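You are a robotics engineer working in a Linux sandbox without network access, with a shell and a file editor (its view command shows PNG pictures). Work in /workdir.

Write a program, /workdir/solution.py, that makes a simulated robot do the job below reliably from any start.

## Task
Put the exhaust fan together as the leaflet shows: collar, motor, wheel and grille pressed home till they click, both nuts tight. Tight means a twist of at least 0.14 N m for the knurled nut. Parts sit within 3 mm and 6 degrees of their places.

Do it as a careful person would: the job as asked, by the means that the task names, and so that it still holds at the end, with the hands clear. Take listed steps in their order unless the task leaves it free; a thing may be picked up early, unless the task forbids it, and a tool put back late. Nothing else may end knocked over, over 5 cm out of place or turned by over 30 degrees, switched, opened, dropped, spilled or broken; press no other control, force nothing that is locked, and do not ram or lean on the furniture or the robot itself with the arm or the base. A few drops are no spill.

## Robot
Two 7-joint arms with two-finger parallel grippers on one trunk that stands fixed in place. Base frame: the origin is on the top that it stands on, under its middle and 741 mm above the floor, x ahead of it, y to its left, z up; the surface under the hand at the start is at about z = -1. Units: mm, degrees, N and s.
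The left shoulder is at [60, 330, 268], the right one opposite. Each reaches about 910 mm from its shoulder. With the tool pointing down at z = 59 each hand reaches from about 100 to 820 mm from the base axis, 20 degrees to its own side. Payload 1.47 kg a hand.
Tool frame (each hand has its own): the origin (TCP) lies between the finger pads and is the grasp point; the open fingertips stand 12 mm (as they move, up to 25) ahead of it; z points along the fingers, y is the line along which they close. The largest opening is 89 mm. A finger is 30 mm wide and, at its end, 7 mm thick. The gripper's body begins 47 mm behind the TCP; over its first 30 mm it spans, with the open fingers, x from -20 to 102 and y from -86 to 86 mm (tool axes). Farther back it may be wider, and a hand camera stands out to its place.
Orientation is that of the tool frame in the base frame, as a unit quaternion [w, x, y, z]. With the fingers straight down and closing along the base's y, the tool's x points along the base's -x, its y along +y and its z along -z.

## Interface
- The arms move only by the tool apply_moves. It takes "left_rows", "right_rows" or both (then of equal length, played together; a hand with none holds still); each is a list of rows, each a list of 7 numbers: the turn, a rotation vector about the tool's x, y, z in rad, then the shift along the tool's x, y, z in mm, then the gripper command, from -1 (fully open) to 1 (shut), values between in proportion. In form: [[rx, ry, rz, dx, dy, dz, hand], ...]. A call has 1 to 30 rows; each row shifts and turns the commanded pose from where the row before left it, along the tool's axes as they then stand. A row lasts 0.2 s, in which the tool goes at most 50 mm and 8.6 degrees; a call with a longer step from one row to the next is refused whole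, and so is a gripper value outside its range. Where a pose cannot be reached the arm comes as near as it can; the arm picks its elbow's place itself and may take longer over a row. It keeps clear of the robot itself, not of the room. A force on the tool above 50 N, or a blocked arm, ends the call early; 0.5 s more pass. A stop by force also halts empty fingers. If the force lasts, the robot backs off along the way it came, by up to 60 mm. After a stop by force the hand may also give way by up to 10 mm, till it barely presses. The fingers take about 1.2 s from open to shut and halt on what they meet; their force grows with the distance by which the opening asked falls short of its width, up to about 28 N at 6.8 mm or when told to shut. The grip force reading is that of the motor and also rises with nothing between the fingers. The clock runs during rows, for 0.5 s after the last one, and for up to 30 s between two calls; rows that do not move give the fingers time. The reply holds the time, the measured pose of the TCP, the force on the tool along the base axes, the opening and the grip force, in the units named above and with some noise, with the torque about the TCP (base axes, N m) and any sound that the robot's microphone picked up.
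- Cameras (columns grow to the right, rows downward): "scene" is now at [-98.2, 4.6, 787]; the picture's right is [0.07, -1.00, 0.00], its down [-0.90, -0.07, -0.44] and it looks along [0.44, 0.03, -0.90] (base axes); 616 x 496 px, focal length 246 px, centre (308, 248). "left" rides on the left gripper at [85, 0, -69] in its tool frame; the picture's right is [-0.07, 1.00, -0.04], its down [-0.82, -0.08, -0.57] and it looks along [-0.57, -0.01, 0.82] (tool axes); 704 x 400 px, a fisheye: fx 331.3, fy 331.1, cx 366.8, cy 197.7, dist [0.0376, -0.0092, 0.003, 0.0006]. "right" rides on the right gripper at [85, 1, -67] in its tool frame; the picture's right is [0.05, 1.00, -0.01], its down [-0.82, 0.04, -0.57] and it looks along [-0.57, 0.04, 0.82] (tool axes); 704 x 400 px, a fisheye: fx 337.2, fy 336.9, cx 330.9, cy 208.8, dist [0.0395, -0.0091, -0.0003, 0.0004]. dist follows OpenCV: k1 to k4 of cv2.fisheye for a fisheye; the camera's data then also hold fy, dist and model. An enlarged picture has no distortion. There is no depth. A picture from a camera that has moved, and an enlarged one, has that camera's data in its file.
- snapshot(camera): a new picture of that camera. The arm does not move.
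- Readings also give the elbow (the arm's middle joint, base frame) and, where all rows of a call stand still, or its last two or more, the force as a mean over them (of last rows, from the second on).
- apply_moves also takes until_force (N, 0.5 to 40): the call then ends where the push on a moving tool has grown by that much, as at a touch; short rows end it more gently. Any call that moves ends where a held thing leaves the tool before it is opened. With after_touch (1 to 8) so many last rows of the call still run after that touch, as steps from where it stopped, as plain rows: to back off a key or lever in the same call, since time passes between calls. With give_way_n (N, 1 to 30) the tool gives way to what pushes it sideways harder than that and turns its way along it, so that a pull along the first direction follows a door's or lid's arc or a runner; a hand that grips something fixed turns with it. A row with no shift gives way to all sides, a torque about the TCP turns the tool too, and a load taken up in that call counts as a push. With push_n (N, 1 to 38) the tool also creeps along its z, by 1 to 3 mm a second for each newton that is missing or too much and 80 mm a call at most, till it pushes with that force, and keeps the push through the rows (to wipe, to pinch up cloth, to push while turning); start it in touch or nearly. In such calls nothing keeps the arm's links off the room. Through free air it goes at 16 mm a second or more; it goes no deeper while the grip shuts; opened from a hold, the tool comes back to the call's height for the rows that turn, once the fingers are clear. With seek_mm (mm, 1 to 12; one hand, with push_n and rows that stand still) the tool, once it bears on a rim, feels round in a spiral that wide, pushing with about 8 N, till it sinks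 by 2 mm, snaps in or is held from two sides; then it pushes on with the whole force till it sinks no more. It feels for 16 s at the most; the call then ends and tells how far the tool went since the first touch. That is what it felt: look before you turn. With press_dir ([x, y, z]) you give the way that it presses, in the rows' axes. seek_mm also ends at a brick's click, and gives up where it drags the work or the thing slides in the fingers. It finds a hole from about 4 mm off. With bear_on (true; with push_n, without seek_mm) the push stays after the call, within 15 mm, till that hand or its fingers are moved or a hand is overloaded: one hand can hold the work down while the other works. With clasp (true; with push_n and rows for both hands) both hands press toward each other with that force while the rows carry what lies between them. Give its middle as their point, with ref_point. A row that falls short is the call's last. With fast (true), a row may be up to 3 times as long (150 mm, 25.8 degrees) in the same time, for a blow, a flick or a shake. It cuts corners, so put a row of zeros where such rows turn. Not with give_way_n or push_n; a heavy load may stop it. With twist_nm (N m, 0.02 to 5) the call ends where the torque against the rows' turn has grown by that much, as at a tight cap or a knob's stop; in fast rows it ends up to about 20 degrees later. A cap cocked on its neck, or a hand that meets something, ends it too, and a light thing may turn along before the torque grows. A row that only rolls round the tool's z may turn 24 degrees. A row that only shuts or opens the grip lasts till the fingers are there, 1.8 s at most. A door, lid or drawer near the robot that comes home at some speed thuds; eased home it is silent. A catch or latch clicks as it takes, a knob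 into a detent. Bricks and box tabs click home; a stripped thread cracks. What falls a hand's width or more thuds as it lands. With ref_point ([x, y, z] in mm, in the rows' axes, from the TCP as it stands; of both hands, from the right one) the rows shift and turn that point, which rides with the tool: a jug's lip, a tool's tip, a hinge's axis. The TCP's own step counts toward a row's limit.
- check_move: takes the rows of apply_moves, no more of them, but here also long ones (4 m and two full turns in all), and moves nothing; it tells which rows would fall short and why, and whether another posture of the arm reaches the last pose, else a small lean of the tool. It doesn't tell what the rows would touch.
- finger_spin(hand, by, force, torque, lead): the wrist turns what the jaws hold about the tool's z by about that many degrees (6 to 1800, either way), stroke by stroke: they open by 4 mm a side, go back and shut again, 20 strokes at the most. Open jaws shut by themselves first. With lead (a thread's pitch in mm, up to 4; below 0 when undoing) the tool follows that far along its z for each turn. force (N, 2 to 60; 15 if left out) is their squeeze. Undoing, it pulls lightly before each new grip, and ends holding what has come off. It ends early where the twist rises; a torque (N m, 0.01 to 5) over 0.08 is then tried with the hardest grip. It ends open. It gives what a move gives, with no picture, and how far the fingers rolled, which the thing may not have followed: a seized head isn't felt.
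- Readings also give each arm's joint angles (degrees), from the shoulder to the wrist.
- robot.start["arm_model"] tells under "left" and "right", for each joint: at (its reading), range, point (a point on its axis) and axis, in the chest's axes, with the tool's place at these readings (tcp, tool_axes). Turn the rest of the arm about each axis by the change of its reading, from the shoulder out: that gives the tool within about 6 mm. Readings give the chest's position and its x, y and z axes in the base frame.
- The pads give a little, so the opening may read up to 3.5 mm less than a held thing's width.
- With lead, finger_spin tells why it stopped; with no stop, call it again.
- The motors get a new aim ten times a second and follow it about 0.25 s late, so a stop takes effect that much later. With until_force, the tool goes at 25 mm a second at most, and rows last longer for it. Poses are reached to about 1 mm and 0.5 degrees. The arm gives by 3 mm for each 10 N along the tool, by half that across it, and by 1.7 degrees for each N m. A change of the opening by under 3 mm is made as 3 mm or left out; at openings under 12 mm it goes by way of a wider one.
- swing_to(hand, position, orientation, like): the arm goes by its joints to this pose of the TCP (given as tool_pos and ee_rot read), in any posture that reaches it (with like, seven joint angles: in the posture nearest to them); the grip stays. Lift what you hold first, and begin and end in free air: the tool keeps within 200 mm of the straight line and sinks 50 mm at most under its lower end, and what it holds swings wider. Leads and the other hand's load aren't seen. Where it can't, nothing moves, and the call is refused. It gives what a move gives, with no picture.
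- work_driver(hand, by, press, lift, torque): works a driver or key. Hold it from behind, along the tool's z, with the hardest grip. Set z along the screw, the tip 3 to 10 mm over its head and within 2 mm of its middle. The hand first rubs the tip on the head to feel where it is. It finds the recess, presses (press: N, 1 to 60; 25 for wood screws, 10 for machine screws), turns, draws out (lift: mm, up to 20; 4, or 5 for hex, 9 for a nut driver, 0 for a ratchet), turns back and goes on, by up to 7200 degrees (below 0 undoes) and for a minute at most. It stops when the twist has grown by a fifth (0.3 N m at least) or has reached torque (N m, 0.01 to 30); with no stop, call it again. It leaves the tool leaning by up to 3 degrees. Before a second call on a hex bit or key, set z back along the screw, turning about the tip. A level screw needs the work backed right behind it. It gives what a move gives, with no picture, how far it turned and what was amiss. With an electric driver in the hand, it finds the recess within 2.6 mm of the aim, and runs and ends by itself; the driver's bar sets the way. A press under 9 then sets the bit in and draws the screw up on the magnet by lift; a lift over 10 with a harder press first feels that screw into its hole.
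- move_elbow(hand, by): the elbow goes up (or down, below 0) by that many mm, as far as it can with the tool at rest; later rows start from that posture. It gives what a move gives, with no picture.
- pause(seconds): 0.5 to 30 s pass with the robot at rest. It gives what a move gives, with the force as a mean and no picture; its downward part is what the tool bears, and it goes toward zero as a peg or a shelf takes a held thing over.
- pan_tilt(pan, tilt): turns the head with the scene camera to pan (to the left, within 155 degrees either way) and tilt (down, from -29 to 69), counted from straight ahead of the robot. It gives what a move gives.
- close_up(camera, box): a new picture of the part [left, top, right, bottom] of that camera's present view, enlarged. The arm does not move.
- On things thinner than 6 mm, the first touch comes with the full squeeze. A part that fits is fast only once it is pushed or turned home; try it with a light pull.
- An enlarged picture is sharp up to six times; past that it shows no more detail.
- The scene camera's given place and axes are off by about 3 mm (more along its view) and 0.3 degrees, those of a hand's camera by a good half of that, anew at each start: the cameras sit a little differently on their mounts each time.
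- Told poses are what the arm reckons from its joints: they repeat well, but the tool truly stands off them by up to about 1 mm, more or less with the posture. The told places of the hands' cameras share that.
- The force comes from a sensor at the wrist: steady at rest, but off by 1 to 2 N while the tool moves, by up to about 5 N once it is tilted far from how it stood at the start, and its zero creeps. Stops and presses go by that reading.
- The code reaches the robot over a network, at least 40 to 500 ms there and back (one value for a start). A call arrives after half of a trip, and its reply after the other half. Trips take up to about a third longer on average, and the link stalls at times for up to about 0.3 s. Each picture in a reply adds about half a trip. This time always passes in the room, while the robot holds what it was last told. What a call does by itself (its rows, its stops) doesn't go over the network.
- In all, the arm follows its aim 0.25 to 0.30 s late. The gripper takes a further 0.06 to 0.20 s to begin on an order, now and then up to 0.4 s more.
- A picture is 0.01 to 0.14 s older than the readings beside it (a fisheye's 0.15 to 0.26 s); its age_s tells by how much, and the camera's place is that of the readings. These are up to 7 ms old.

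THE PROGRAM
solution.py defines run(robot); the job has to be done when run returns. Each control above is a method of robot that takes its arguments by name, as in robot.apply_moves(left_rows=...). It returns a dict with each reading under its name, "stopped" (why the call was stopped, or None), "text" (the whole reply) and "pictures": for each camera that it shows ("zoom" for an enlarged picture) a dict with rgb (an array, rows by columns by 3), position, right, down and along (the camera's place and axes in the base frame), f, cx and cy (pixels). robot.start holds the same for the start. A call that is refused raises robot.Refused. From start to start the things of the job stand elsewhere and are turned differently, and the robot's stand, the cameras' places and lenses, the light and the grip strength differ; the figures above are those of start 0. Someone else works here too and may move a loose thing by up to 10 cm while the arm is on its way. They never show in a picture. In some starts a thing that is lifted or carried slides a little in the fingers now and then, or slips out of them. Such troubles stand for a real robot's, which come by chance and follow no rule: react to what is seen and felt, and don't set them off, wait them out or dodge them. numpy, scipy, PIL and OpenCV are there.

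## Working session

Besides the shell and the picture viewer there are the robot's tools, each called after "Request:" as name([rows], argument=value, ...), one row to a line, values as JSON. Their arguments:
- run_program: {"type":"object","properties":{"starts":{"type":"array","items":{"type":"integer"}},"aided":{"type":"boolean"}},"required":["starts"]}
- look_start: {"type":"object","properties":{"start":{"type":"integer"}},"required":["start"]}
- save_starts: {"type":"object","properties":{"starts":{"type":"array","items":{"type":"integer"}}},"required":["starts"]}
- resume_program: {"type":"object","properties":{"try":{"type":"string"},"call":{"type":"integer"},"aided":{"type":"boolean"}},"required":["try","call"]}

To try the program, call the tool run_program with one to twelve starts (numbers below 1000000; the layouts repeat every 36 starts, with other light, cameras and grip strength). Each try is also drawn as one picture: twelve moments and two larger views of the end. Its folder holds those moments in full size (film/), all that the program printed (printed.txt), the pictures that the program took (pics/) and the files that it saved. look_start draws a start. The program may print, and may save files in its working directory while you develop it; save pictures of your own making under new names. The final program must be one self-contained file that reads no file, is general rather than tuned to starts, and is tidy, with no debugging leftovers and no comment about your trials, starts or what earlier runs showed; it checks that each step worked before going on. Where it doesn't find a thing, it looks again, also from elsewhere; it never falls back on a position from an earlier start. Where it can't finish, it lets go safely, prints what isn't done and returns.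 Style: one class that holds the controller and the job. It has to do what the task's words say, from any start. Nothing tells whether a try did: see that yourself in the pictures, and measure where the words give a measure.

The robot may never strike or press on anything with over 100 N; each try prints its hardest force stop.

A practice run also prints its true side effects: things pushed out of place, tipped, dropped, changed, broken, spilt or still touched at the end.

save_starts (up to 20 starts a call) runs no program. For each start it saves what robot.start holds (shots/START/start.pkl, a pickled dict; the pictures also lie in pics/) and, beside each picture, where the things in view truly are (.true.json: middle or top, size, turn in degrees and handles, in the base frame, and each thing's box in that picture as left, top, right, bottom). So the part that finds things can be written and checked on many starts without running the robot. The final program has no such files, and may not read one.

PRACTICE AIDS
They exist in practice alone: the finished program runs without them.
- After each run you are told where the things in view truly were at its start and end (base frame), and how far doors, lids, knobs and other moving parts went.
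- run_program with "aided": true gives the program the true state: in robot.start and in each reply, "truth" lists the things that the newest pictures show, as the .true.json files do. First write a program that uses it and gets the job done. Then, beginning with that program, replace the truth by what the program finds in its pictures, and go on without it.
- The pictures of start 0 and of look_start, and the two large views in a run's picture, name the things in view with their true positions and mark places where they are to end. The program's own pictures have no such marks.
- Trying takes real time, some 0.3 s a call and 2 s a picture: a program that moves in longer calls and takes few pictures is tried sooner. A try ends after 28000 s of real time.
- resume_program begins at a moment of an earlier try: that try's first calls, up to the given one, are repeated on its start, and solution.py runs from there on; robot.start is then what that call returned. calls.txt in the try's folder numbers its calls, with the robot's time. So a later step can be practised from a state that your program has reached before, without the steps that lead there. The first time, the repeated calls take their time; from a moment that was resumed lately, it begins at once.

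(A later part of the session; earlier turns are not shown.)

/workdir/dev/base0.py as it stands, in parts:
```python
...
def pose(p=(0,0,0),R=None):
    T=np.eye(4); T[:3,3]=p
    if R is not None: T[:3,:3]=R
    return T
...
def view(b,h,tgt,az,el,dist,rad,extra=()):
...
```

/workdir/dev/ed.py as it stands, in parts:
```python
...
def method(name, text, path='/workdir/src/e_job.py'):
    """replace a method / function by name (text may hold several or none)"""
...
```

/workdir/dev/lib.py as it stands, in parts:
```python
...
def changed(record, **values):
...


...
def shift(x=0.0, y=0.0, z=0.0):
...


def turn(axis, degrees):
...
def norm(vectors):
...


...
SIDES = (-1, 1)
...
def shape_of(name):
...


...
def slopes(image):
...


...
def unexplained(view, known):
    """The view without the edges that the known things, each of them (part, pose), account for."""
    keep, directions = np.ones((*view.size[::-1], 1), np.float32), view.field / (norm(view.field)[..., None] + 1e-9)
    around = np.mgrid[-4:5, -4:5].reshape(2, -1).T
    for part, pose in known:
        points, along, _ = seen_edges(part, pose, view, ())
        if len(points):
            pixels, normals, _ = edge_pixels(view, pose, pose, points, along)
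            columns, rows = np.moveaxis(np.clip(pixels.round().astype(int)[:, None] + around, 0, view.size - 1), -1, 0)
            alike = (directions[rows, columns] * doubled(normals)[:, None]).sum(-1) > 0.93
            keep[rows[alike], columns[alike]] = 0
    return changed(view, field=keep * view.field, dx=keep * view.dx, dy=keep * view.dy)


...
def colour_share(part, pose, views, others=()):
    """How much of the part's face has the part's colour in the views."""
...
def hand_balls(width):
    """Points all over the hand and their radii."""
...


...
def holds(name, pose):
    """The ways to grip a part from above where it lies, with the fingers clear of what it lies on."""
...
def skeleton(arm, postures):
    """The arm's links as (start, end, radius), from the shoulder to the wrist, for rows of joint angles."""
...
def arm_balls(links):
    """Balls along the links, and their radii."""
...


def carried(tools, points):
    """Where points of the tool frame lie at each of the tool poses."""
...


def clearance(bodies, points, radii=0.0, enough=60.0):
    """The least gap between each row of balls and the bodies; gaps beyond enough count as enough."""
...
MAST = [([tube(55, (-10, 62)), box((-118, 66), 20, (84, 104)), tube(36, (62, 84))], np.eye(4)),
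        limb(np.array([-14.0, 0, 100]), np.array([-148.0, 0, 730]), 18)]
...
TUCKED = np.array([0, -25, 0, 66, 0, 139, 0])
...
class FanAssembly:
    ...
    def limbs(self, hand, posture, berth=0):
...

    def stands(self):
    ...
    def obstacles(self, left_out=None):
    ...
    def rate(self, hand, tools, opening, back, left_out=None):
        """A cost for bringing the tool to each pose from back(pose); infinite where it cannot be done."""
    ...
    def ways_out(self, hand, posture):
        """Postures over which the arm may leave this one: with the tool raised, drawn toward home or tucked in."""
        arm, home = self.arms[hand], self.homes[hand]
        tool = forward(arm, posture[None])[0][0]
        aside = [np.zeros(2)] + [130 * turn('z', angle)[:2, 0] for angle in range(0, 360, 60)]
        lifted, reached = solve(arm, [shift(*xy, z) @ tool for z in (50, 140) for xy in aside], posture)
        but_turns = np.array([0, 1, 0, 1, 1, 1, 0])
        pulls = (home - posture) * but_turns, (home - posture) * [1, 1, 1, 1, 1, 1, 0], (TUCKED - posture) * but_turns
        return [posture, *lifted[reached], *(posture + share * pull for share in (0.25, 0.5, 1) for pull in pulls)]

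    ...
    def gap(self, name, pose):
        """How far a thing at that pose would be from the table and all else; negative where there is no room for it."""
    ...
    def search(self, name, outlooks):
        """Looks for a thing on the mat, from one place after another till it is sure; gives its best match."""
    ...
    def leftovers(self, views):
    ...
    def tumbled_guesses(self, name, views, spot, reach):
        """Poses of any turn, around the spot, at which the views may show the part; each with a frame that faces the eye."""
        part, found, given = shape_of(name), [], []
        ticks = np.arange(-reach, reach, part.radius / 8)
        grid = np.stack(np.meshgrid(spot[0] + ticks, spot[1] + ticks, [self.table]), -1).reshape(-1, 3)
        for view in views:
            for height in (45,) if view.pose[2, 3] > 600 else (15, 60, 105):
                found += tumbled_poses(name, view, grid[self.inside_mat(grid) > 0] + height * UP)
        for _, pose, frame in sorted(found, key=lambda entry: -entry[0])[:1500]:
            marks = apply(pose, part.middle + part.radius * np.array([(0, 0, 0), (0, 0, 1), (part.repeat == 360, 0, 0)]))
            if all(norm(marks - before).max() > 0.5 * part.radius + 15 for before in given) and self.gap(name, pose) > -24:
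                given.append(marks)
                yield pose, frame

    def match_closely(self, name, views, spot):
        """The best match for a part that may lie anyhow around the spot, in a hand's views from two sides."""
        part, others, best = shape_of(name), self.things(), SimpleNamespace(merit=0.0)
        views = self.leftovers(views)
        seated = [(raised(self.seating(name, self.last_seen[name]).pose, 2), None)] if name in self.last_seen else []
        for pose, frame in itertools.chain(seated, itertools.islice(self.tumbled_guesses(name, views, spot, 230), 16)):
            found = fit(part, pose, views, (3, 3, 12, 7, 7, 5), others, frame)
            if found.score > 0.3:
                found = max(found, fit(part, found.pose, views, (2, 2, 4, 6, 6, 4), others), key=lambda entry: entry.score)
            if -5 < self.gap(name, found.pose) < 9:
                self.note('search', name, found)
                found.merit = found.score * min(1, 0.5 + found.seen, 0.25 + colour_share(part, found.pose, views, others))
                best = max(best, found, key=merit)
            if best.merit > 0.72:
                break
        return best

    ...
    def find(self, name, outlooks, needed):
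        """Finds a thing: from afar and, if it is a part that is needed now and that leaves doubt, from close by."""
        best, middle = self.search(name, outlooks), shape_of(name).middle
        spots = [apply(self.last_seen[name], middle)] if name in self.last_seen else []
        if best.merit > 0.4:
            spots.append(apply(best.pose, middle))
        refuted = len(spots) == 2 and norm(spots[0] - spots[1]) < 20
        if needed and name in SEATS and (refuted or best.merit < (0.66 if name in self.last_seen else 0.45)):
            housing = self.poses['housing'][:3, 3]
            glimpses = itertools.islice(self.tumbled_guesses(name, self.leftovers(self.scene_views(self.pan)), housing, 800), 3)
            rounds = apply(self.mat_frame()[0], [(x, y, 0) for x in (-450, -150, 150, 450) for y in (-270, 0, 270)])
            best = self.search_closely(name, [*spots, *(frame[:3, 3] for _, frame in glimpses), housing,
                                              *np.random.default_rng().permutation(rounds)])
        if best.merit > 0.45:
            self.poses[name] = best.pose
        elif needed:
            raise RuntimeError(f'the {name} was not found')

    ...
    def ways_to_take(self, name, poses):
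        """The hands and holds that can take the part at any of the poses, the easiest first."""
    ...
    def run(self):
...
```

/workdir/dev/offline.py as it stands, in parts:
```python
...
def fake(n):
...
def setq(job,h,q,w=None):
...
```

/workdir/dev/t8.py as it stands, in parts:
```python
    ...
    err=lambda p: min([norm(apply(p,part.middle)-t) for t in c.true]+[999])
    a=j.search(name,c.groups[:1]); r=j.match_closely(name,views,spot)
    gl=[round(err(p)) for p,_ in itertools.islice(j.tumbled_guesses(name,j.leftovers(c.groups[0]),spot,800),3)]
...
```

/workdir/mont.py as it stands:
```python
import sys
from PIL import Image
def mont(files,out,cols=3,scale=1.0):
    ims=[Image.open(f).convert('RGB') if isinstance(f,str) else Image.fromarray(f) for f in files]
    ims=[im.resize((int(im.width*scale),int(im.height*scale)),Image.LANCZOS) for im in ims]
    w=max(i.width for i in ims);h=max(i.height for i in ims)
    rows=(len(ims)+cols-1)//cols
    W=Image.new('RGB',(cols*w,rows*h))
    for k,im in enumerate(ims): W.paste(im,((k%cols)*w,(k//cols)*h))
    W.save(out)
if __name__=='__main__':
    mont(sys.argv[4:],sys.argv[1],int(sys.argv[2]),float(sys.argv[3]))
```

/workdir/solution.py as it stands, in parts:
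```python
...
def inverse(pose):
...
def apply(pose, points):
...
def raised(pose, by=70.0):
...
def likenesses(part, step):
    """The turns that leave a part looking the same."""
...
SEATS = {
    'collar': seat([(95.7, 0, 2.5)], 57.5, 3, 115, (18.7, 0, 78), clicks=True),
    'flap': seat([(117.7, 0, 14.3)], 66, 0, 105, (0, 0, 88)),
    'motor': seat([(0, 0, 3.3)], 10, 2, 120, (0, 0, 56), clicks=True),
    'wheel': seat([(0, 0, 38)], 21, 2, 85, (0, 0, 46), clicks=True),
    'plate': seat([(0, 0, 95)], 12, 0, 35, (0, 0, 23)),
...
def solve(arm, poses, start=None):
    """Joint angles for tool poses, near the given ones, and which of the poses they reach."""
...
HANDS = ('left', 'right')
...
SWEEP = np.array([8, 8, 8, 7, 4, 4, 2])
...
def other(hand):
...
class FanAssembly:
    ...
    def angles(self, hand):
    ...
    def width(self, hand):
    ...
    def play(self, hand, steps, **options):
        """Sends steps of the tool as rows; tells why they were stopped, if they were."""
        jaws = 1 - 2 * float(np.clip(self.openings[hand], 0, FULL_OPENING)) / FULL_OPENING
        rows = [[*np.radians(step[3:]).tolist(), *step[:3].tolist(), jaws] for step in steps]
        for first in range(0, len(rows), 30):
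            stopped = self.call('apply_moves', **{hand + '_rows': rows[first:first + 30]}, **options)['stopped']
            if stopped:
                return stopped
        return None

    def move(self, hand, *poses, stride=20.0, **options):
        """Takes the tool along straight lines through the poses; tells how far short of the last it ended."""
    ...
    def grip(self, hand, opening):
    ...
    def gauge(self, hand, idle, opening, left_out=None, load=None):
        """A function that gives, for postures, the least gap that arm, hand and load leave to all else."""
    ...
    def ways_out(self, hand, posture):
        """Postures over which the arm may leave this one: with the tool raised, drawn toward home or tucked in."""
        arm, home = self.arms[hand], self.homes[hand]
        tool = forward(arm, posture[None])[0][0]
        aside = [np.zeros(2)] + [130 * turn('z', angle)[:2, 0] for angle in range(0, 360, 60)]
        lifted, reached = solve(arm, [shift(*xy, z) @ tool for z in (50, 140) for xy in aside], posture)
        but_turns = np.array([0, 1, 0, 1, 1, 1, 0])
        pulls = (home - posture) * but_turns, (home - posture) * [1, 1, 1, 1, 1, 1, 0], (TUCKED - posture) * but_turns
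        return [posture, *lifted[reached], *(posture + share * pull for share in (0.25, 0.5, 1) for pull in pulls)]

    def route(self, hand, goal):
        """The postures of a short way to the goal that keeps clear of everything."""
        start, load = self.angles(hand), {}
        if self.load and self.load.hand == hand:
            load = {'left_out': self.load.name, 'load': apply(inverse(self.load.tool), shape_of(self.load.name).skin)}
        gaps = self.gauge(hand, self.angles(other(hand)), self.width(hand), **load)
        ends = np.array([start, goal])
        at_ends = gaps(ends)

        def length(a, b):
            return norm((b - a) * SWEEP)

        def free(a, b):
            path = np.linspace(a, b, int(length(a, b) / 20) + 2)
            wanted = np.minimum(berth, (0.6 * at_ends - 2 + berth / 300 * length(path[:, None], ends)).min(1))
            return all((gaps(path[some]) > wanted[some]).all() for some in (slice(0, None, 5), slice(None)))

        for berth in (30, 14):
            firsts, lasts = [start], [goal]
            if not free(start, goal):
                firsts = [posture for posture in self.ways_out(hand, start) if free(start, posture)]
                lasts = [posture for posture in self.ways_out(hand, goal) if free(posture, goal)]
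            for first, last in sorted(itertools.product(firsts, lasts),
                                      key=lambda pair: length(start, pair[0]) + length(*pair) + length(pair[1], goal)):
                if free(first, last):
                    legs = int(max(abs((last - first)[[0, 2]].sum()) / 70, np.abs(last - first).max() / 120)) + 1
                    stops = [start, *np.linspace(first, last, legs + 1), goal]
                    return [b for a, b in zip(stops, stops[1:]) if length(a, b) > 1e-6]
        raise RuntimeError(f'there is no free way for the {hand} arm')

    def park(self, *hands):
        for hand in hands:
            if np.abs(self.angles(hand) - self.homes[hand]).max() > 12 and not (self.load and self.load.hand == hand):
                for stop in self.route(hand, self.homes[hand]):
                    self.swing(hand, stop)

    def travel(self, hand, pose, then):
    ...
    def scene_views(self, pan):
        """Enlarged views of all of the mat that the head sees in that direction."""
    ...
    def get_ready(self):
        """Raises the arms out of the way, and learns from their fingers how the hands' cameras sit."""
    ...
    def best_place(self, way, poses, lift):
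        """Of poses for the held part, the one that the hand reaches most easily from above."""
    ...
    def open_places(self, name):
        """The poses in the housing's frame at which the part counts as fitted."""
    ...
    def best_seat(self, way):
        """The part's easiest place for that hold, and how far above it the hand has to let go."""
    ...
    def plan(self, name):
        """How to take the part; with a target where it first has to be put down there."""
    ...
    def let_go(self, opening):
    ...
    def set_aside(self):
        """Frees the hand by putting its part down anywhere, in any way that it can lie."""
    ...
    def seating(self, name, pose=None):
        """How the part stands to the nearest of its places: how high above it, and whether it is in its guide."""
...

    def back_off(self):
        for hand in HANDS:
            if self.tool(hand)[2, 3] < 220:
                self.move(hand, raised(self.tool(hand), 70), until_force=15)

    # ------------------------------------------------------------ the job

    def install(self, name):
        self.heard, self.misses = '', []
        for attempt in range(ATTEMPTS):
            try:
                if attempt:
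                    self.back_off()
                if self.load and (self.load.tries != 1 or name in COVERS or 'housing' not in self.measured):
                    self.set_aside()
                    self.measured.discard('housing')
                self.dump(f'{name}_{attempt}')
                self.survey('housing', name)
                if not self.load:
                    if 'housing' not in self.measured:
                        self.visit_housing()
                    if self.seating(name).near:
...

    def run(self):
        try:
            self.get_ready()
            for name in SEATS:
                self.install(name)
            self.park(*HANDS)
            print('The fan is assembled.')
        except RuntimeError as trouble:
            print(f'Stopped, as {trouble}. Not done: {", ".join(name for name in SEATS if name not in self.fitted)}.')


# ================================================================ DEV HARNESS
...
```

View /workdir/v/a.png

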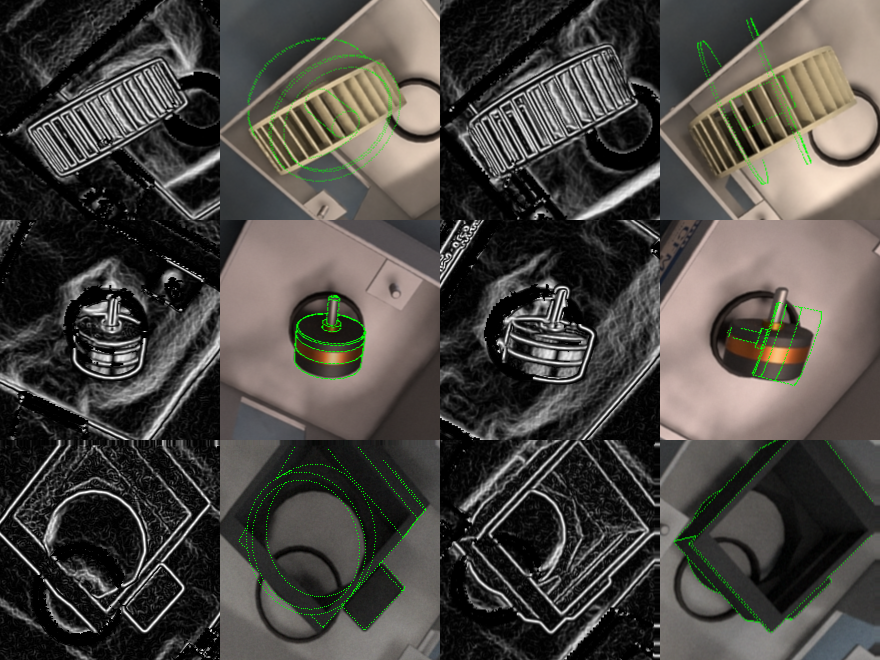

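```bash
cd /workdir && python3 - <<'E'
from dev.ed import *
sub(V,'''"""The view without the edges that the known things, each of them (part, pose), account for."""''','''"""The view without its soft shadows and the edges that the known things, each (part, pose), account for."""''')
sub(V,"""    return changed(view, field=keep * view.field, dx=keep * view.dx, dy=keep * view.dy)""","""    sharpness = norm(np.dstack([view.dx, view.dy])) / (norm(np.dstack(slopes(cv2.GaussianBlur(view.image, (0, 0), 3)))) + 0.3)
    sharp = np.clip(sharpness - 1.1, 0, 1)[..., None]
    return changed(view, field=keep * sharp * view.field, dx=keep * view.dx, dy=keep * view.dy)""")
sub(J,"ticks = np.arange(-reach, reach, part.radius / 8)","ticks = np.arange(-reach, reach, part.radius / 9)")
sub(J,"itertools.islice(self.tumbled_guesses(name, views, spot, 230), 16)","itertools.islice(self.tumbled_guesses(name, views, spot, 230), 24)")
E
export OMP_NUM_THREADS=1 OPENBLAS_NUM_THREADS=1; python3 -m dev.t10 11 15 27;  (python3 -m dev.t8 0 1 2 4 6 11 12 13 15 16 19 > v/o1 2>&1 & python3 -m dev.t8 20 21 24 25 26 27 28 29 31 33 > v/o2 2>&1; wait); cat v/o1 v/o2; python3 - <<'E'
import cProfile,pstats,sys
sys.argv=['x','29']
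cProfile.run(open('dev/t8.py').read(),'v/prof'); pstats.Stats('v/prof').sort_stats('cumtime').print_stats('lib.py',10)
E
```

```text
11 wheel [233.  85.  57.] best near 1.011993 gap -1.4828002383352725 fit 0.18841635043646804 -14.07691956950805 best all 1.441257 1.0625374
11 wheel [233.  85.  57.] best near 0.82051915 gap -1.4705569898269744 fit 0.2003001995510211 -11.616181726084257 best all 1.2500722 0.93116367
15 motor [271.   5.  26.] best near 0.9768342 gap -0.7410052050135327 fit 0.5176963838002312 -1.44759368879682 best all 1.4623407 0.8214778
15 motor [271.   5.  26.] best near 1.010383 gap -0.8035775947392167 fit 0.5208932157024916 -0.592870707488089 best all 1.3707498 0.8411349
27 collar [379. 176.  35.] best near 0.63401705 gap -5.7690358258824475 fit 0.4420679285512645 -1.4395670593269756 best all 0.83965576 0.5756825
27 collar [379. 176.  35.] best near 0.7705995 gap -13.593459448769359 fit 0.24842516326957773 -1.6326338721412412 best all 0.807351 0.60545707
0 collar 17s flat 0.79 5 close 0.70 1 glimpse [21, 21, 21] inview [1, 1]
1 flap 10s flat 0.63 4 close 0.68 2 glimpse [793, 797, 52] inview [1, 1]
2 motor 28s flat 0.39 245 close 0.79 1 glimpse [252, 244, 22] inview [1, 1]
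4 wheel 17s flat 0.38 20 close 0.73 1 glimpse [174, 154, 11] inview [1, 1]
6 flap 9s flat 0.34 780 close 0.64 2 glimpse [278, 291, 738] inview [0, 1]
11 wheel 18s flat 0.53 544 close 0.47 205 glimpse [50, 53, 69] inview [1, 1]
12 collar 21s flat 0.31 851 close 0.14 142 glimpse [415, 227, 410] inview [1, 1]
13 flap 9s flat 0.44 599 close 0.69 2 glimpse [580, 15, 18] inview [1, 1]
15 motor 31s flat 0.38 642 close 0.35 305 glimpse [355, 339, 343] inview [1, 1]
16 nut 1 5s flat 0.25 601 close 0.66 2 glimpse [9, 221, 218] inview [1, 1]
19 collar 11s flat 0.70 28 close 0.59 3 glimpse [11, 19, 20] inview [1, 1]
20 flap 10s flat 0.52 38 close 0.64 4 glimpse [16, 987, 991] inview [1, 1]
21 motor 33s flat 0.34 892 close 0.63 2 glimpse [30, 67, 24] inview [1, 1]
24 plate 7s flat 0.08 437 close 0.69 2 glimpse [81, 100, 665] inview [1, 1]
25 wheel 13s flat 0.49 11 close 0.80 4 glimpse [24, 25, 26] inview [1, 0]
26 flap 6s flat 0.69 42 close 0.73 0 glimpse [5, 6, 31] inview [1, 1]
27 collar 25s flat 0.30 570 close 0.38 17 glimpse [9, 29, 43] inview [1, 1]
28 flap 6s flat 0.42 997 close 0.75 1 glimpse [18, 10, 12] inview [1, 1]
29 motor 27s flat 0.70 3 close 0.79 1 glimpse [388, 397, 400] inview [1, 1]
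31 nut 2 5s flat 0.13 642 close 0.69 2 glimpse [498, 499, 9] inview [1, 1]
33 wheel 13s flat 0.45 226 close 0.78 1 glimpse [617, 653, 647] inview [1, 1]
29 motor 27s flat 0.70 3 close 0.79 1 glimpse [388, 397, 400] inview [1, 1]
Mon Jan  4 03:44:55 2027    v/prof

         1055542 function calls (1038077 primitive calls) in 27.597 seconds

   Ordered by: cumulative time
   List reduced from 2801 to 2283 due to restriction <'lib.py'>
   List reduced from 2283 to 10 due to restriction <10>

   ncalls  tottime  percall  cumtime  percall filename:lineno(function)
        1    0.000    0.000   24.590   24.590 /workdir/dev/lib.py:1294(search)
       13    0.000    0.000   23.914    1.840 /workdir/dev/lib.py:1280(guesses)
        3    0.241    0.080   23.229    7.743 /workdir/dev/lib.py:649(likely_poses)
        6    0.007    0.001    1.417    0.236 /workdir/dev/lib.py:1311(tumbled_guesses)
       12    0.240    0.020    1.347    0.112 /workdir/dev/lib.py:709(tumbled_poses)
        1    0.001    0.001    1.181    1.181 /workdir/dev/lib.py:1325(match_closely)
       15    0.061    0.004    0.980    0.065 /workdir/dev/lib.py:499(fit)
      233    0.041    0.000    0.810    0.003 /workdir/dev/lib.py:432(in_sight)
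     3199    0.220    0.000    0.796    0.000 /workdir/dev/lib.py:139(hidden)
      105    0.003    0.000    0.720    0.007 /workdir/dev/lib.py:449(seen_edges)
```

```bash
cd /workdir && python3 - <<'E'
from dev.ed import *
sub(J,"itertools.islice(self.tumbled_guesses(name, views, spot, 230), 24)","itertools.islice(self.tumbled_guesses(name, views, spot, 200), 120)")
sub(J,"[:1500]:","[:5000]:")
sub(J,"""            if all(norm(marks - before).max() > 0.5 * part.radius + 15 for before in given) and self.gap(name, pose) > -24:
                given.append(marks)
                yield pose, frame""","""            if (norm(marks - given).max(1) > 0.3 * part.radius + 10).all():
                given = np.r_[given, [marks]]
                if self.gap(name, pose) > -24 and colour_share(part, pose, views) > 0.45:
                    yield pose, frame""")
sub(J,"part, found, given = shape_of(name), [], []","part, found, given = shape_of(name), [], np.zeros((0, 3, 3))")
sub('dev/t8.py',"a=j.search(name,c.groups[:1]);","a=SimpleNamespace(merit=0);")
E
export OMP_NUM_THREADS=1 OPENBLAS_NUM_THREADS=1; (python3 -m dev.t8 0 1 2 4 6 11 12 13 15 16 19 > v/o1 2>&1 & python3 -m dev.t8 20 21 24 25 26 27 28 29 31 33 > v/o2 2>&1; wait); cat v/o1 v/o2 | sed 's/flat 0.00 0//; s/inview.*//'
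```

```text
0 collar 24s  close 0.70 1 glimpse [21, 21, 21] 
1 flap 10s  close 0.68 2 glimpse [793, 797, 780] 
2 motor 4s  close 0.79 1 glimpse [22, 24, 25] 
4 wheel 4s  close 0.73 1 glimpse [174, 154, 164] 
6 flap 8s  close 0.65 2 glimpse [278, 291, 281] 
11 wheel 19s  close 0.50 138 glimpse [50, 53, 55] 
12 collar 19s  close 0.67 2 glimpse [415, 410, 412] 
13 flap 9s  close 0.69 2 glimpse [580, 15, 18] 
15 motor 20s  close 0.52 1 glimpse [355, 339, 343] 
16 nut 1 3s  close 0.66 3 glimpse [9, 221, 218] 
19 collar 19s  close 0.59 3 glimpse [11, 19, 20] 
20 flap 9s  close 0.64 4 glimpse [16, 987, 991] 
21 motor 21s  close 0.63 2 glimpse [30, 67, 24] 
24 plate 17s  close 0.69 2 glimpse [81, 87, 87] 
25 wheel 2s  close 0.80 4 glimpse [24, 25, 26] 
26 flap 1s  close 0.74 0 glimpse [5, 6, 31] 
27 collar 18s  close 0.73 1 glimpse [9, 29, 43] 
28 flap 1s  close 0.75 1 glimpse [18, 10, 12] 
29 motor 2s  close 0.79 1 glimpse [388, 397, 400] 
31 nut 2 3s  close 0.72 2 glimpse [498, 499, 9] 
33 wheel 1s  close 0.78 1 glimpse [617, 653, 647] 
```

```bash
cd /workdir && for s in 6 8 11; do grep -n -B7 -m1 "no free way" runs/027_start$s/log.txt | cut -c1-170 | grep -v "search"; echo; done; ls runs/027_start6 | head -30; cat dev/x7.py
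```

```text
55-  File "solution.py", line 1256, in survey
56-    self.park(*HANDS)
57-    ~~~~~~~~~^^^^^^^^
58-  File "solution.py", line 1109, in park
59-    for stop in self.route(hand, self.homes[hand]):
60-                ~~~~~~~~~~^^^^^^^^^^^^^^^^^^^^^^^^
61-  File "solution.py", line 1104, in route
62:    raise RuntimeError(f'there is no free way for the {hand} arm')



calls.txt
case_flap.pkl
film
film.png
log.txt
o001_housing.jpg
o002_flap.jpg
o003_wheel.jpg
pics
printed.txt
solution.py
def slim(v): return {k: getattr(v,k) for k in ('rgb','pose','f','centre','robot')}
def run(robot):
    global THINGS
    j=Dev(robot); rng=np.random.default_rng(int(abs(robot.start['pictures']['scene']['position'][0])*10))
    j.get_ready(); j.survey('housing'); j.visit_housing()
    order=['flap','nut 1','collar','motor','nut 2','wheel']; rng.shuffle(order)
    for name in order+['plate','grille'][::rng.choice([1,-1])][:1]:
        try:
            j.survey()
            if name not in j.poses: continue
            ways=j.ways_to_take(name,[j.poses[name]])
            try:
                j.pick(ways[0]); h=ways[0].hand
                for _ in range(20):
                    o=rng.choice([n for n in ('housing','housing','grille','plate','wheel','leaflet') if n in j.poses and n!=name])
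                    a=rng.uniform(0,6.3); xy=j.poses[o][:2,3]+rng.uniform(.5,1.1)*(50 if o in('wheel','leaflet') else 100)*np.array([np.cos(a),np.sin(a)])
                    P=j.poses[name].copy(); P[:3,3]=0; low=apply(P,shape_of(name).skin); P=shift(*-low.mean(0)[:2],-low[:,2].min())@P
                    b=j.best_place(j.load,np.array([shift(*xy,125)@turn('z',y)@P for y in range(0,360,30)]),20)
                    if np.isfinite(b.cost): break
                j.travel(h,b.pose@j.load.tool,then=b.pose@j.load.tool)
                j.load=None; j.grip(h,89); j.forget(name)
            except RuntimeError as e:
                print(name,e)
                if j.load: j.grip(j.load.hand,89); j.load=None; j.forget(name)
                if name in j.poses: continue
            j.back_off(); j.park(*HANDS)
            groups=[j.scene_views(0)]; truth=[robot.snapshot(camera='scene')['truth']]
            spot=apply(j.last_seen[name],shape_of(name).middle)
            for s in SIDES:
                h=j.visit((spot[0],spot[1]+80*s,190)); groups.append([j.wide_view(h)])
            truth.append(robot.snapshot(camera=h)['truth'])
            pickle.dump(dict(name=name,poses=j.poses,last_seen=j.last_seen,table=j.table,mat=j.mat,truth=truth,groups=[[slim(v) for v in g] for g in groups]),open(f'case_{name.replace(" ","")}.pkl','wb'))
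            THINGS=tuple(n for n in THINGS if n!=name)
        except Exception as e: print(name,repr(e)); j.log(traceback.format_exc())
```

```bash
cd /workdir && for s in runs/027_start*; do echo $s; cat $s/printed.txt | cut -c1-150 | head -8; done; grep -B9 -m1 "Traceback" runs/027_start6/log.txt | cut -c1-200
```

```text
runs/027_start0
nut 1 the fingers did not get to the nut 1
nut 2 the nut 2 slipped out of the fingers
plate the fingers did not get to the plate
runs/027_start10
plate the plate was not between the fingers
runs/027_start11
grille there is no free way for the left arm
runs/027_start4
runs/027_start6
nut 1 there is no free way for the left arm
wheel the fingers did not get to the wheel
nut 2 RuntimeError('there is no free way for the left arm')
collar RuntimeError('there is no free way for the left arm')
motor RuntimeError('there is no free way for the left arm')
plate RuntimeError('there is no free way for the left arm')
runs/027_start8
wheel the wheel slipped out of the fingers
plate there is no free way for the left arm
59 99.2 swing l [210.3,125.1,319.6] q[51,-45,2,139,1,86,82] dq3 w88.8/0.1  
62 102.5 swing l [210.4,285.8,320.3] q[15,-66,1,147,0,99,45] dq1 w88.8/0.0  
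65 106.8 swing l [379.8,447.0,560.4] q[-20,-8,0,67,0,121,0] dq0 w88.8/0.1  
72 113.5 swing l [291.7,159.9,380.7] q[45,-26,0,115,-10,102,-17] dq1 w88.8/0.0  
73 115.7 swing l [82.4,166.6,167.7] q[109,-43,1,164,-18,84,-35] dq3 w88.8/0.0  
74 117.1 swing l [-47.7,166.2,117.5] q[129,-19,4,156,-8,73,-13] dq4 w88.8/0.1  
75 118.8 apply l [-47.8,165.4,118.0] F[-0.24,-0.1,0.54] T[0.0,0.01,0.0] w38.5/0.0  
   measure wheel 0.81/1.00 [-42.82 170.14   0.32] d [-0.04  1.69 -0.01  0.    0.01  0.03] o003_wheel.jpg
78 124.2 apply l [-46.9,167.7,53.6] F[-0.4,0.0,0.5] T[-0.03,-0.01,-0.02] w38.5/0.0 {'until_force': 6} stopped in row 5 (left hand): TOUCH
Traceback (most recent call last):
```

```bash
cd /workdir && python3 - <<'E'
from dev.ed import *
sub(J,"return [posture, *lifted[reached], *(posture","return [*lifted[reached], *(posture")
method('route','''
    def route(self, hand, goal):
        """The postures of a short way to the goal that keeps clear of everything."""
        start, load = self.angles(hand), {}
        if self.load and self.load.hand == hand:
            load = {'left_out': self.load.name, 'load': apply(inverse(self.load.tool), shape_of(self.load.name).skin)}
        gaps = self.gauge(hand, self.angles(other(hand)), self.width(hand), **load)
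        ends = np.array([start, goal])
        at_ends = gaps(ends)
        at_ends = np.minimum(at_ends, 0.6 * at_ends) - 2

        def length(a, b):
            return norm((b - a) * SWEEP)

        def free(a, b):
            path = np.linspace(a, b, int(length(a, b) / 20) + 2)
            wanted = np.minimum(berth, (at_ends + berth / 300 * length(path[:, None], ends)).min(1))
            return all((gaps(path[some]) > wanted[some]).all() for some in (slice(0, None, 5), slice(None)))

        def grown(ways):
            way = max(ways, key=lambda way: gaps(way[-1][None])[0] + 3 * len(way))
            return ways + [[*way, posture] for posture in self.ways_out(hand, way[-1]) if free(way[-1], posture)]

        for berth, depth in ((30, 1), (14, 2), (5, 4)):
            heads, tails, tried = [[start]], [[goal]], set()
            for _ in range(depth + 1):
                pairs = set(np.ndindex(len(heads), len(tails))) - tried
                tried |= pairs
                joined = [(np.array(heads[i] + tails[k][::-1]), len(heads[i])) for i, k in pairs]
                for way, seam in sorted(joined, key=lambda entry: length(entry[0][:-1], entry[0][1:]).sum())[:400]:
                    if free(way[seam - 1], way[seam]):
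                        return [stop for a, b in zip(way, way[1:]) for stop in np.linspace(
                            a, b, int(max(abs((b - a)[[0, 2]].sum()) / 70, np.abs(b - a).max() / 120)) + 2)[1:]]
                heads, tails = grown(heads), grown(tails)
        raise RuntimeError(f'there is no free way for the {hand} arm')
''')
sub(J,"""            if stopped:
                break
        self.move(hand, raised(self.tool(hand), 80), stride=12)
""","""            if stopped:
                break
        self.grip(hand, hold.opening)
        self.move(hand, raised(self.tool(hand), 80), stride=12)
""")
method('back_off','''
    def back_off(self):
        for hand in HANDS:
            if self.tool(hand)[2, 3] < 200:
                self.move(hand, raised(self.tool(hand), 70), until_force=15)

    def withdraw(self):
        """Puts down whatever is still held and takes both hands away."""
        with contextlib.suppress(RuntimeError):
            self.back_off()
            if self.load:
                self.set_aside()
        with contextlib.suppress(RuntimeError):
            if self.load:
                tool = self.tool(self.load.hand)
                self.move(self.load.hand, raised(tool, self.table - tool[2, 3]), until_force=3)
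                self.let_go(self.load.opening)
        for hand in HANDS:
            with contextlib.suppress(RuntimeError):
                self.park(hand)
''')
method('run','''
    def run(self):
        try:
            self.get_ready()
            for name in SEATS:
                self.install(name)
            print('The fan is assembled.')
        except RuntimeError as trouble:
            print(f'Stopped, as {trouble}. Not done: {", ".join(name for name in SEATS if name not in self.fitted)}.')
        self.withdraw()
''')
sub(J,"self.leftovers(self.scene_views(self.pan)), housing, 800), 3)","self.leftovers(self.scene_views(self.pan)), housing, 800), 10)")
E
cat > dev/strip.py <<'E'
import sys,re
s=sys.stdin.read()
s=re.sub(r"    def (note|dump)\(self[^\n]*\n        pass\n\n","",s)
s=''.join(l for l in s.splitlines(True) if not re.match(r'\s*self\.(note|dump)\(',l))
compile(s,'solution.py','exec')
sys.stdout.write(s)
E
cat > dev/t_route.py <<'E'
from dev.offline import *
def ik(j,h,pose,then): return solve(j.arms[h],[pose],solve(j.arms[h],[then])[0])[0][0]
def rt(j,h,q,tag):
    t=time.time()
    try: n=len(j.route(h,q))
    except RuntimeError: n='FAIL'
    setq(j,h,q); t=time.time()-t
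    return f' {tag}{n}/{t:.0f}s' if n=='FAIL' or t>2.5 else ''
for n in sys.argv[1:]:
    j,P,j.table=fake(int(n)); j.poses=P; out=[]; t0=time.time()
    if 'housing' not in P: continue
    for name in SEATS:
        s=''
        try:
            for _ in range(4):
                if name not in P: raise RuntimeError
                w=j.plan(name); h=w.hand; T=w.pose@w.tool
                s+=rt(j,h,ik(j,h,w.back(T),T),'in')
                q=j.angles(h); s+=rt(j,h,j.homes[h],'back'); setq(j,h,q,w.width); j.load=w
                if w.target is None:
                    b=j.best_seat(w); end=P['housing']@b.pose; s+=rt(j,h,ik(j,h,raised(end@w.tool,SEATS[name].clear),raised(end@w.tool,b.height)),'carry')
                else:
                    end=j.best_place(w,w.target@likenesses(shape_of(name),30),70).pose; s+=rt(j,h,ik(j,h,raised(end@w.tool,50),end@w.tool),'relay')
                j.load=None; P[name]=end; s+=rt(j,h,j.homes[h],'home'); setq(j,h,j.homes[h],89)
                if w.target is None: break
        except RuntimeError as e: s+=' NOPLAN'; P[name]=P['housing']@j.open_places(name)[0]
        j.fitted[name]=j.seating(name).place; del P[name]
        if s: out.append(name+':'+s)
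    print(n,*out,f'({time.time()-t0:.0f}s)',flush=True)
E
export OMP_NUM_THREADS=1 OPENBLAS_NUM_THREADS=1; (timeout 560 python3 -m dev.t_route 6 8 11 0 1 2 3 4 5 7 9 10 > v/o1 2>&1 & timeout 560 python3 -m dev.t_route 12 13 15 16 17 18 19 20 21 23 24 25 > v/o2 2>&1; wait); cat v/o1 v/o2
```

```text
6 wheel: carry2/3s nut 1: inFAIL/2s backFAIL/2s carryFAIL/4s (52s)
8 (41s)
11 (38s)
0 (26s)
1 nut 1: NOPLAN (53s)
2 motor: NOPLAN (39s)
3 (23s)
4 (39s)
5 (28s)
7 (59s)
9 (33s)
10 (41s)
12 (33s)
13 (22s)
15 (34s)
16 (46s)
17 (35s)
18 (22s)
19 (30s)
20 (33s)
21 nut 1: NOPLAN (34s)
23 (24s)
24 (36s)
25 (40s)
```

```bash
cd /workdir && python3 - <<'E'
from dev.offline import *
j,P,j.table=fake(6); j.poses=P
for name in list(SEATS)[:5]:
    P[name]=P['housing']@j.open_places(name)[0]; j.fitted[name]=j.seating(name).place; del P[name]
w=j.plan('nut 1'); h=w.hand; T=w.pose@w.tool; print(h,T,w.cost,w.back.__name__)
q=solve(j.arms[h],[w.back(T)],solve(j.arms[h],[T])[0])[0][0]; print(q)
for o in (89,37): print(j.gauge(h,j.homes[other(h)],o)(np.array([q]+j.ways_out(h,q))))
E
python3 mont.py v/a.png 3 1 shots/{6,1,2,21,28,14}/pics/000_scene.png
```

```text
left [[  -0.89    0.39    0.24   44.7 ]
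 [   0.38    0.92   -0.1  -189.3 ]
 [  -0.26    0.     -0.97   31.33]
 [   0.      0.      0.      1.  ]] 4.712410698559831 drawn_back
[ 98.24  16.08  -0.2  120.84 -22.19  41.29 -88.39]
[   8.81   -2.61  -35.71   -0.64  -35.54  -47.7   -10.84  -84.42  -14.86  -52.14   15.91  -28.23  -43.83    3.52 -102.3   -34.56   49.06  -38.06  -34.5    60.     14.23    7.48   60.     60.  ]
[   8.81   -2.61  -23.78   -0.64  -35.54  -47.7   -10.84  -84.42  -14.86  -26.32   15.91  -28.23  -43.83    3.52 -102.3   -34.56   49.06  -38.06  -28.59   60.     30.68    7.48   60.     60.  ]
```

View /workdir/v/a.png

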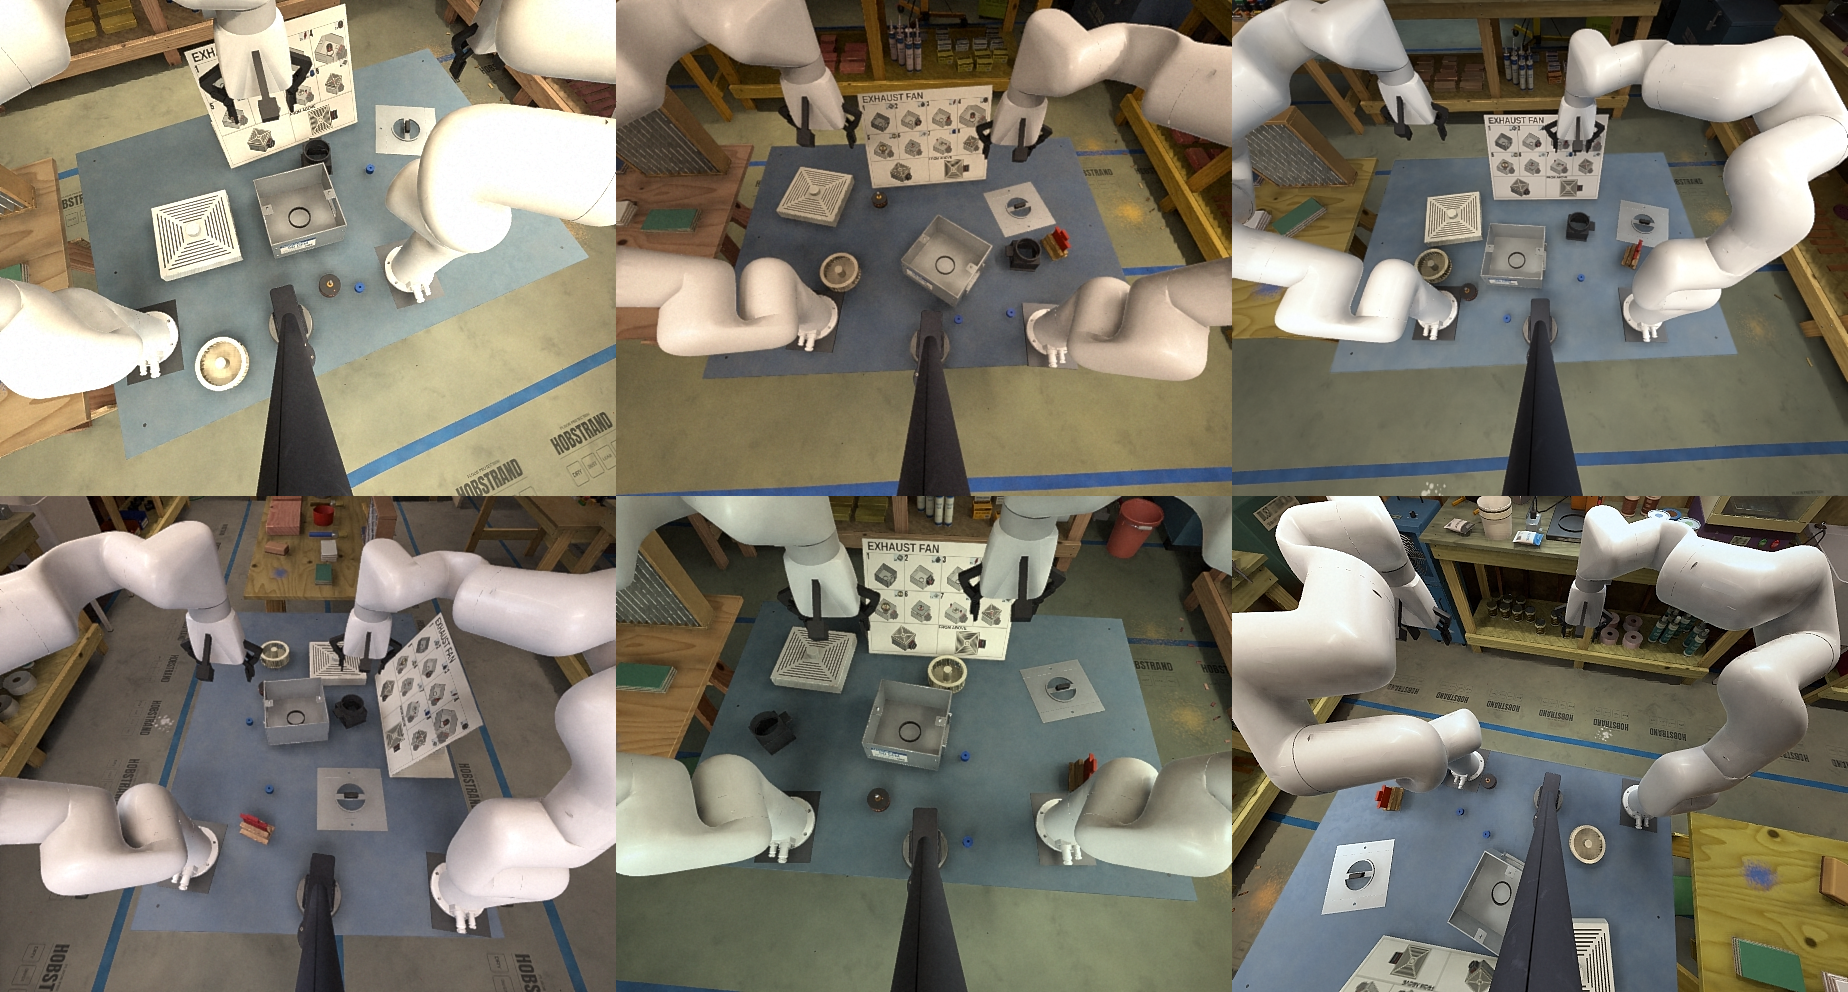

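```bash
cd /workdir && python3 - <<'E'
from dev.ed import *
sub(J,"aside = [np.zeros(2)] + [130 * turn('z', angle)[:2, 0] for angle in range(0, 360, 60)]","aside = [np.zeros(2)] + [(40 if angle % 60 else 130) * turn('z', angle)[:2, 0] for angle in range(0, 360, 30)]")
E
cat > dev/t11.py <<'E'
from dev.offline import *
for a in sys.argv[1:]:
  n,nm=a.split(':')
  j,P,j.table=fake(int(n)); j.poses=P
  for name in list(SEATS)[:list(SEATS).index(nm if nm[:3]!='nut' else 'nut 1')]:
    P[name]=P['housing']@j.open_places(name)[0]; j.fitted[name]=j.seating(name).place; del P[name]
  print(a,P[nm][:3,3],'housing',P['housing'][:3,3],'in housing',(inverse(P['housing'])@P[nm])[:3,3],[j.arms[h].shoulder for h in HANDS])
  H=holds(nm,P[nm]); T=np.array([h.pose@h.tool for h in H]); op=H[0].opening
  pts,rad=hand_balls(round(op)); g1=clearance(j.obstacles(nm),carried(T,pts),rad); g2=clearance(j.stands(),carried(T,pts),rad); g3=(carried(T,pts)[...,2]-rad)[:,rad>0].min(1)-j.table
  ok=(g1>1.4)&(g2>1.4)&(g3>1.4); print(' holds',len(H),'hand free',ok.sum())
  for h in HANDS:
    arm=j.arms[h]; q,r=solve(arm,T[ok]); q=q[r]
    if not len(q): print(' ',h,'no IK'); continue
    L=skeleton(arm,q); balls=carried(T[ok][r],pts); sh,gi=arm_balls(L[:2])
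    G=np.array([clearance(j.obstacles(nm),*arm_balls(L)),clearance(MAST,*arm_balls(L)),clearance(j.limbs(other(h),j.homes[other(h)],15),*arm_balls(L)),clearance(j.limbs(other(h),j.homes[other(h)],15),balls,rad),(norm(balls[:,::9,None]-sh[:,None])-gi-15).min((1,2))]).T
    k=np.argsort(-G.min(1))[:2]; print(' ',h,'ik',len(q),'things,mast,other,otherhand,self:',G[k].round(),q[k[0]].round())
E
python3 -m dev.t11 "1:nut 1" "28:nut 1" "21:nut 1" 2:motor; python3 -m dev.t_route 6
```

```text
1:nut 1 [ 79. -77.  -7.] housing [246.12 -35.61  -7.  ] in housing [ 123.66 -119.79    0.  ] [array([ 60.16, 330.07, 268.  ]), array([  59.84, -329.93,  268.  ])]
 holds 216 hand free 5
  left ik 3 things,mast,other,otherhand,self: [[ 60.  43. -41.  49. 352.]
 [ 60.  44. -45.  53. 353.]] [ 98.  56.  -0.  78. -17. 104. 166.]
  right no IK
28:nut 1 [  18. -100.   -1.] housing [308.76  42.93  -1.  ] in housing [ 195.78 -258.15    0.  ] [array([ 59.93, 330.08, 267.9 ]), array([  59.67, -329.92,  267.9 ])]
 holds 216 hand free 48
  left ik 42 things,mast,other,otherhand,self: [[ 60.  60.  35.  52. 336.]
 [ 33.  60.  43.  60. 333.]] [  77.   29.    0.  119.   44.   65. -148.]
  right ik 7 things,mast,other,otherhand,self: [[ 60.  60.  60.  60. 132.]
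 [ 60.  60.  60.  60. 146.]] [  70.  -12.   -2.  177.   82.   45. -159.]
21:nut 1 [487. 288.  -3.] housing [522.97 138.12  -3.  ] in housing [154.13  -1.36   0.  ] [array([ 60.13, 329.98, 267.9 ]), array([  59.87, -330.02,  267.9 ])]
 holds 216 hand free 0
  left no IK
  right no IK
2:motor [118. 237.  -6.] housing [237.21  83.99  -6.  ] in housing [-146.56 -127.05    0.  ] [array([ 60.27, 329.99, 267.9 ]), array([  60.13, -330.01,  267.9 ])]
 holds 432 hand free 11
  left no IK
  right ik 10 things,mast,other,otherhand,self: [[ 60.  -2.  46.   1. 403.]
 [ 60.  60. -23. -12. 420.]] [101.  31.  -0. 119. -92.  53. 145.]
6 wheel: carry2/6s nut 1: inFAIL/5s backFAIL/5s carry7/10s (67s)
```

```bash
cd /workdir && cat > dev/t12.py <<'E'
from dev.offline import *
def slid(s): return lambda pose,by=70.: raised(pose@shift(x=s*0.6*by),by)
for a in sys.argv[1:]:
  n,nm=a.split(':')
  j,P,j.table=fake(int(n)); j.poses=P
  for name in list(SEATS)[:list(SEATS).index(nm if nm[:3]!='nut' else 'nut 1')]:
    P[name]=P['housing']@j.open_places(name)[0]; j.fitted[name]=j.seating(name).place; del P[name]
  def rep(tag):
    w=j.ways_to_take(nm,[P[nm]]); return f'{tag}:{len(w)}'+(f'({w[0].hand[0]}{w[0].cost:.0f})' if w else '')
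  H0=dict(j.homes); out=[rep('now')]
  for ang in (20,70,110,150,-170,-120,-60):
    for h in HANDS: j.homes[h]=np.r_[np.sign(H0[h][0])*ang,TUCKED[1:]]
    out.append(rep(ang))
  j.homes=H0; print(a,*out); out=[]
  for o in list(P):
    if o!=nm and norm(P[o][:3,3]-P[nm][:3,3])<300:
      p=P.pop(o); out.append(rep('-'+o)); P[o]=p
  p=P['housing']
  for ang in range(0,360,90):
    P['housing']=p@shift(*45*turn('z',ang)[:2,0]); out.append(rep(f'shove{ang}'))
  P['housing']=p
  H=holds(nm,P[nm])
  for s in SIDES:
    out.append(f'slid{s}:'+str([round(j.rate(h,[x.pose@x.tool for x in H if x.opening==H[0].opening],H[0].opening,slid(s),nm).min(),1) for h in HANDS]).replace('np.float64',''))
  print('   ',*out)
E
python3 -m dev.t12 "1:nut 1" "28:nut 1" "6:nut 1" 2:motor 6:motor 6:wheel
```

```text
1:nut 1 now:0 20:0 70:0 110:0 150:2(l3) -170:1(l3) -120:0 -60:0
    -housing:67(l0) -nut 2:0 shove0:0 shove90:11(l1) shove180:11(l1) shove270:0 slid-1:[(inf), (inf)] slid1:[(inf), (inf)]
28:nut 1 now:16(l2) 20:14(l4) 70:22(l1) 110:32(l1) 150:39(l0) -170:38(l0) -120:34(l0) -60:28(l1)
    -nut 2:16(l2) shove0:16(l2) shove90:16(l2) shove180:16(l2) shove270:17(l2) slid-1:[(3.8), (6.0)] slid1:[(2.8), (6.0)]
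6:nut 1 now:43(r2) 20:42(r2) 70:70(l1) 110:82(l1) 150:105(l0) -170:108(l0) -120:99(l1) -60:61(l1)
    -housing:58(l1) shove0:42(r2) shove90:54(l1) shove180:50(r2) shove270:29(r2) slid-1:[(2.5), (1.5)] slid1:[(1.8), (1.2)]
2:motor now:0 20:0 70:0 110:1(r7) 150:3(r2) -170:4(r2) -120:4(r2) -60:2(r2)
    -housing:82(r1) -wheel:0 -nut 2:0 shove0:37(l1) shove90:36(l1) shove180:0 shove270:0 slid-1:[(inf), (inf)] slid1:[(inf), (inf)]
6:motor now:129(l0) 20:127(l0) 70:145(l0) 110:158(l0) 150:179(l0) -170:183(l0) -120:182(l0) -60:167(l0)
    -housing:207(l0) -nut 1:129(l0) shove0:131(l0) shove90:185(l0) shove180:129(l0) shove270:80(l1) slid-1:[(0.2), (0.7)] slid1:[(0.7), (0.7)]
6:wheel now:109(l0) 20:86(l0) 70:119(l0) 110:130(l0) 150:146(r0) -170:144(r0) -120:141(r0) -60:98(l0)
    shove0:109(l0) shove90:109(l0) shove180:109(l0) shove270:109(l0) slid-1:[(0.4), (1.6)] slid1:[(0.4), (2.1)]
```

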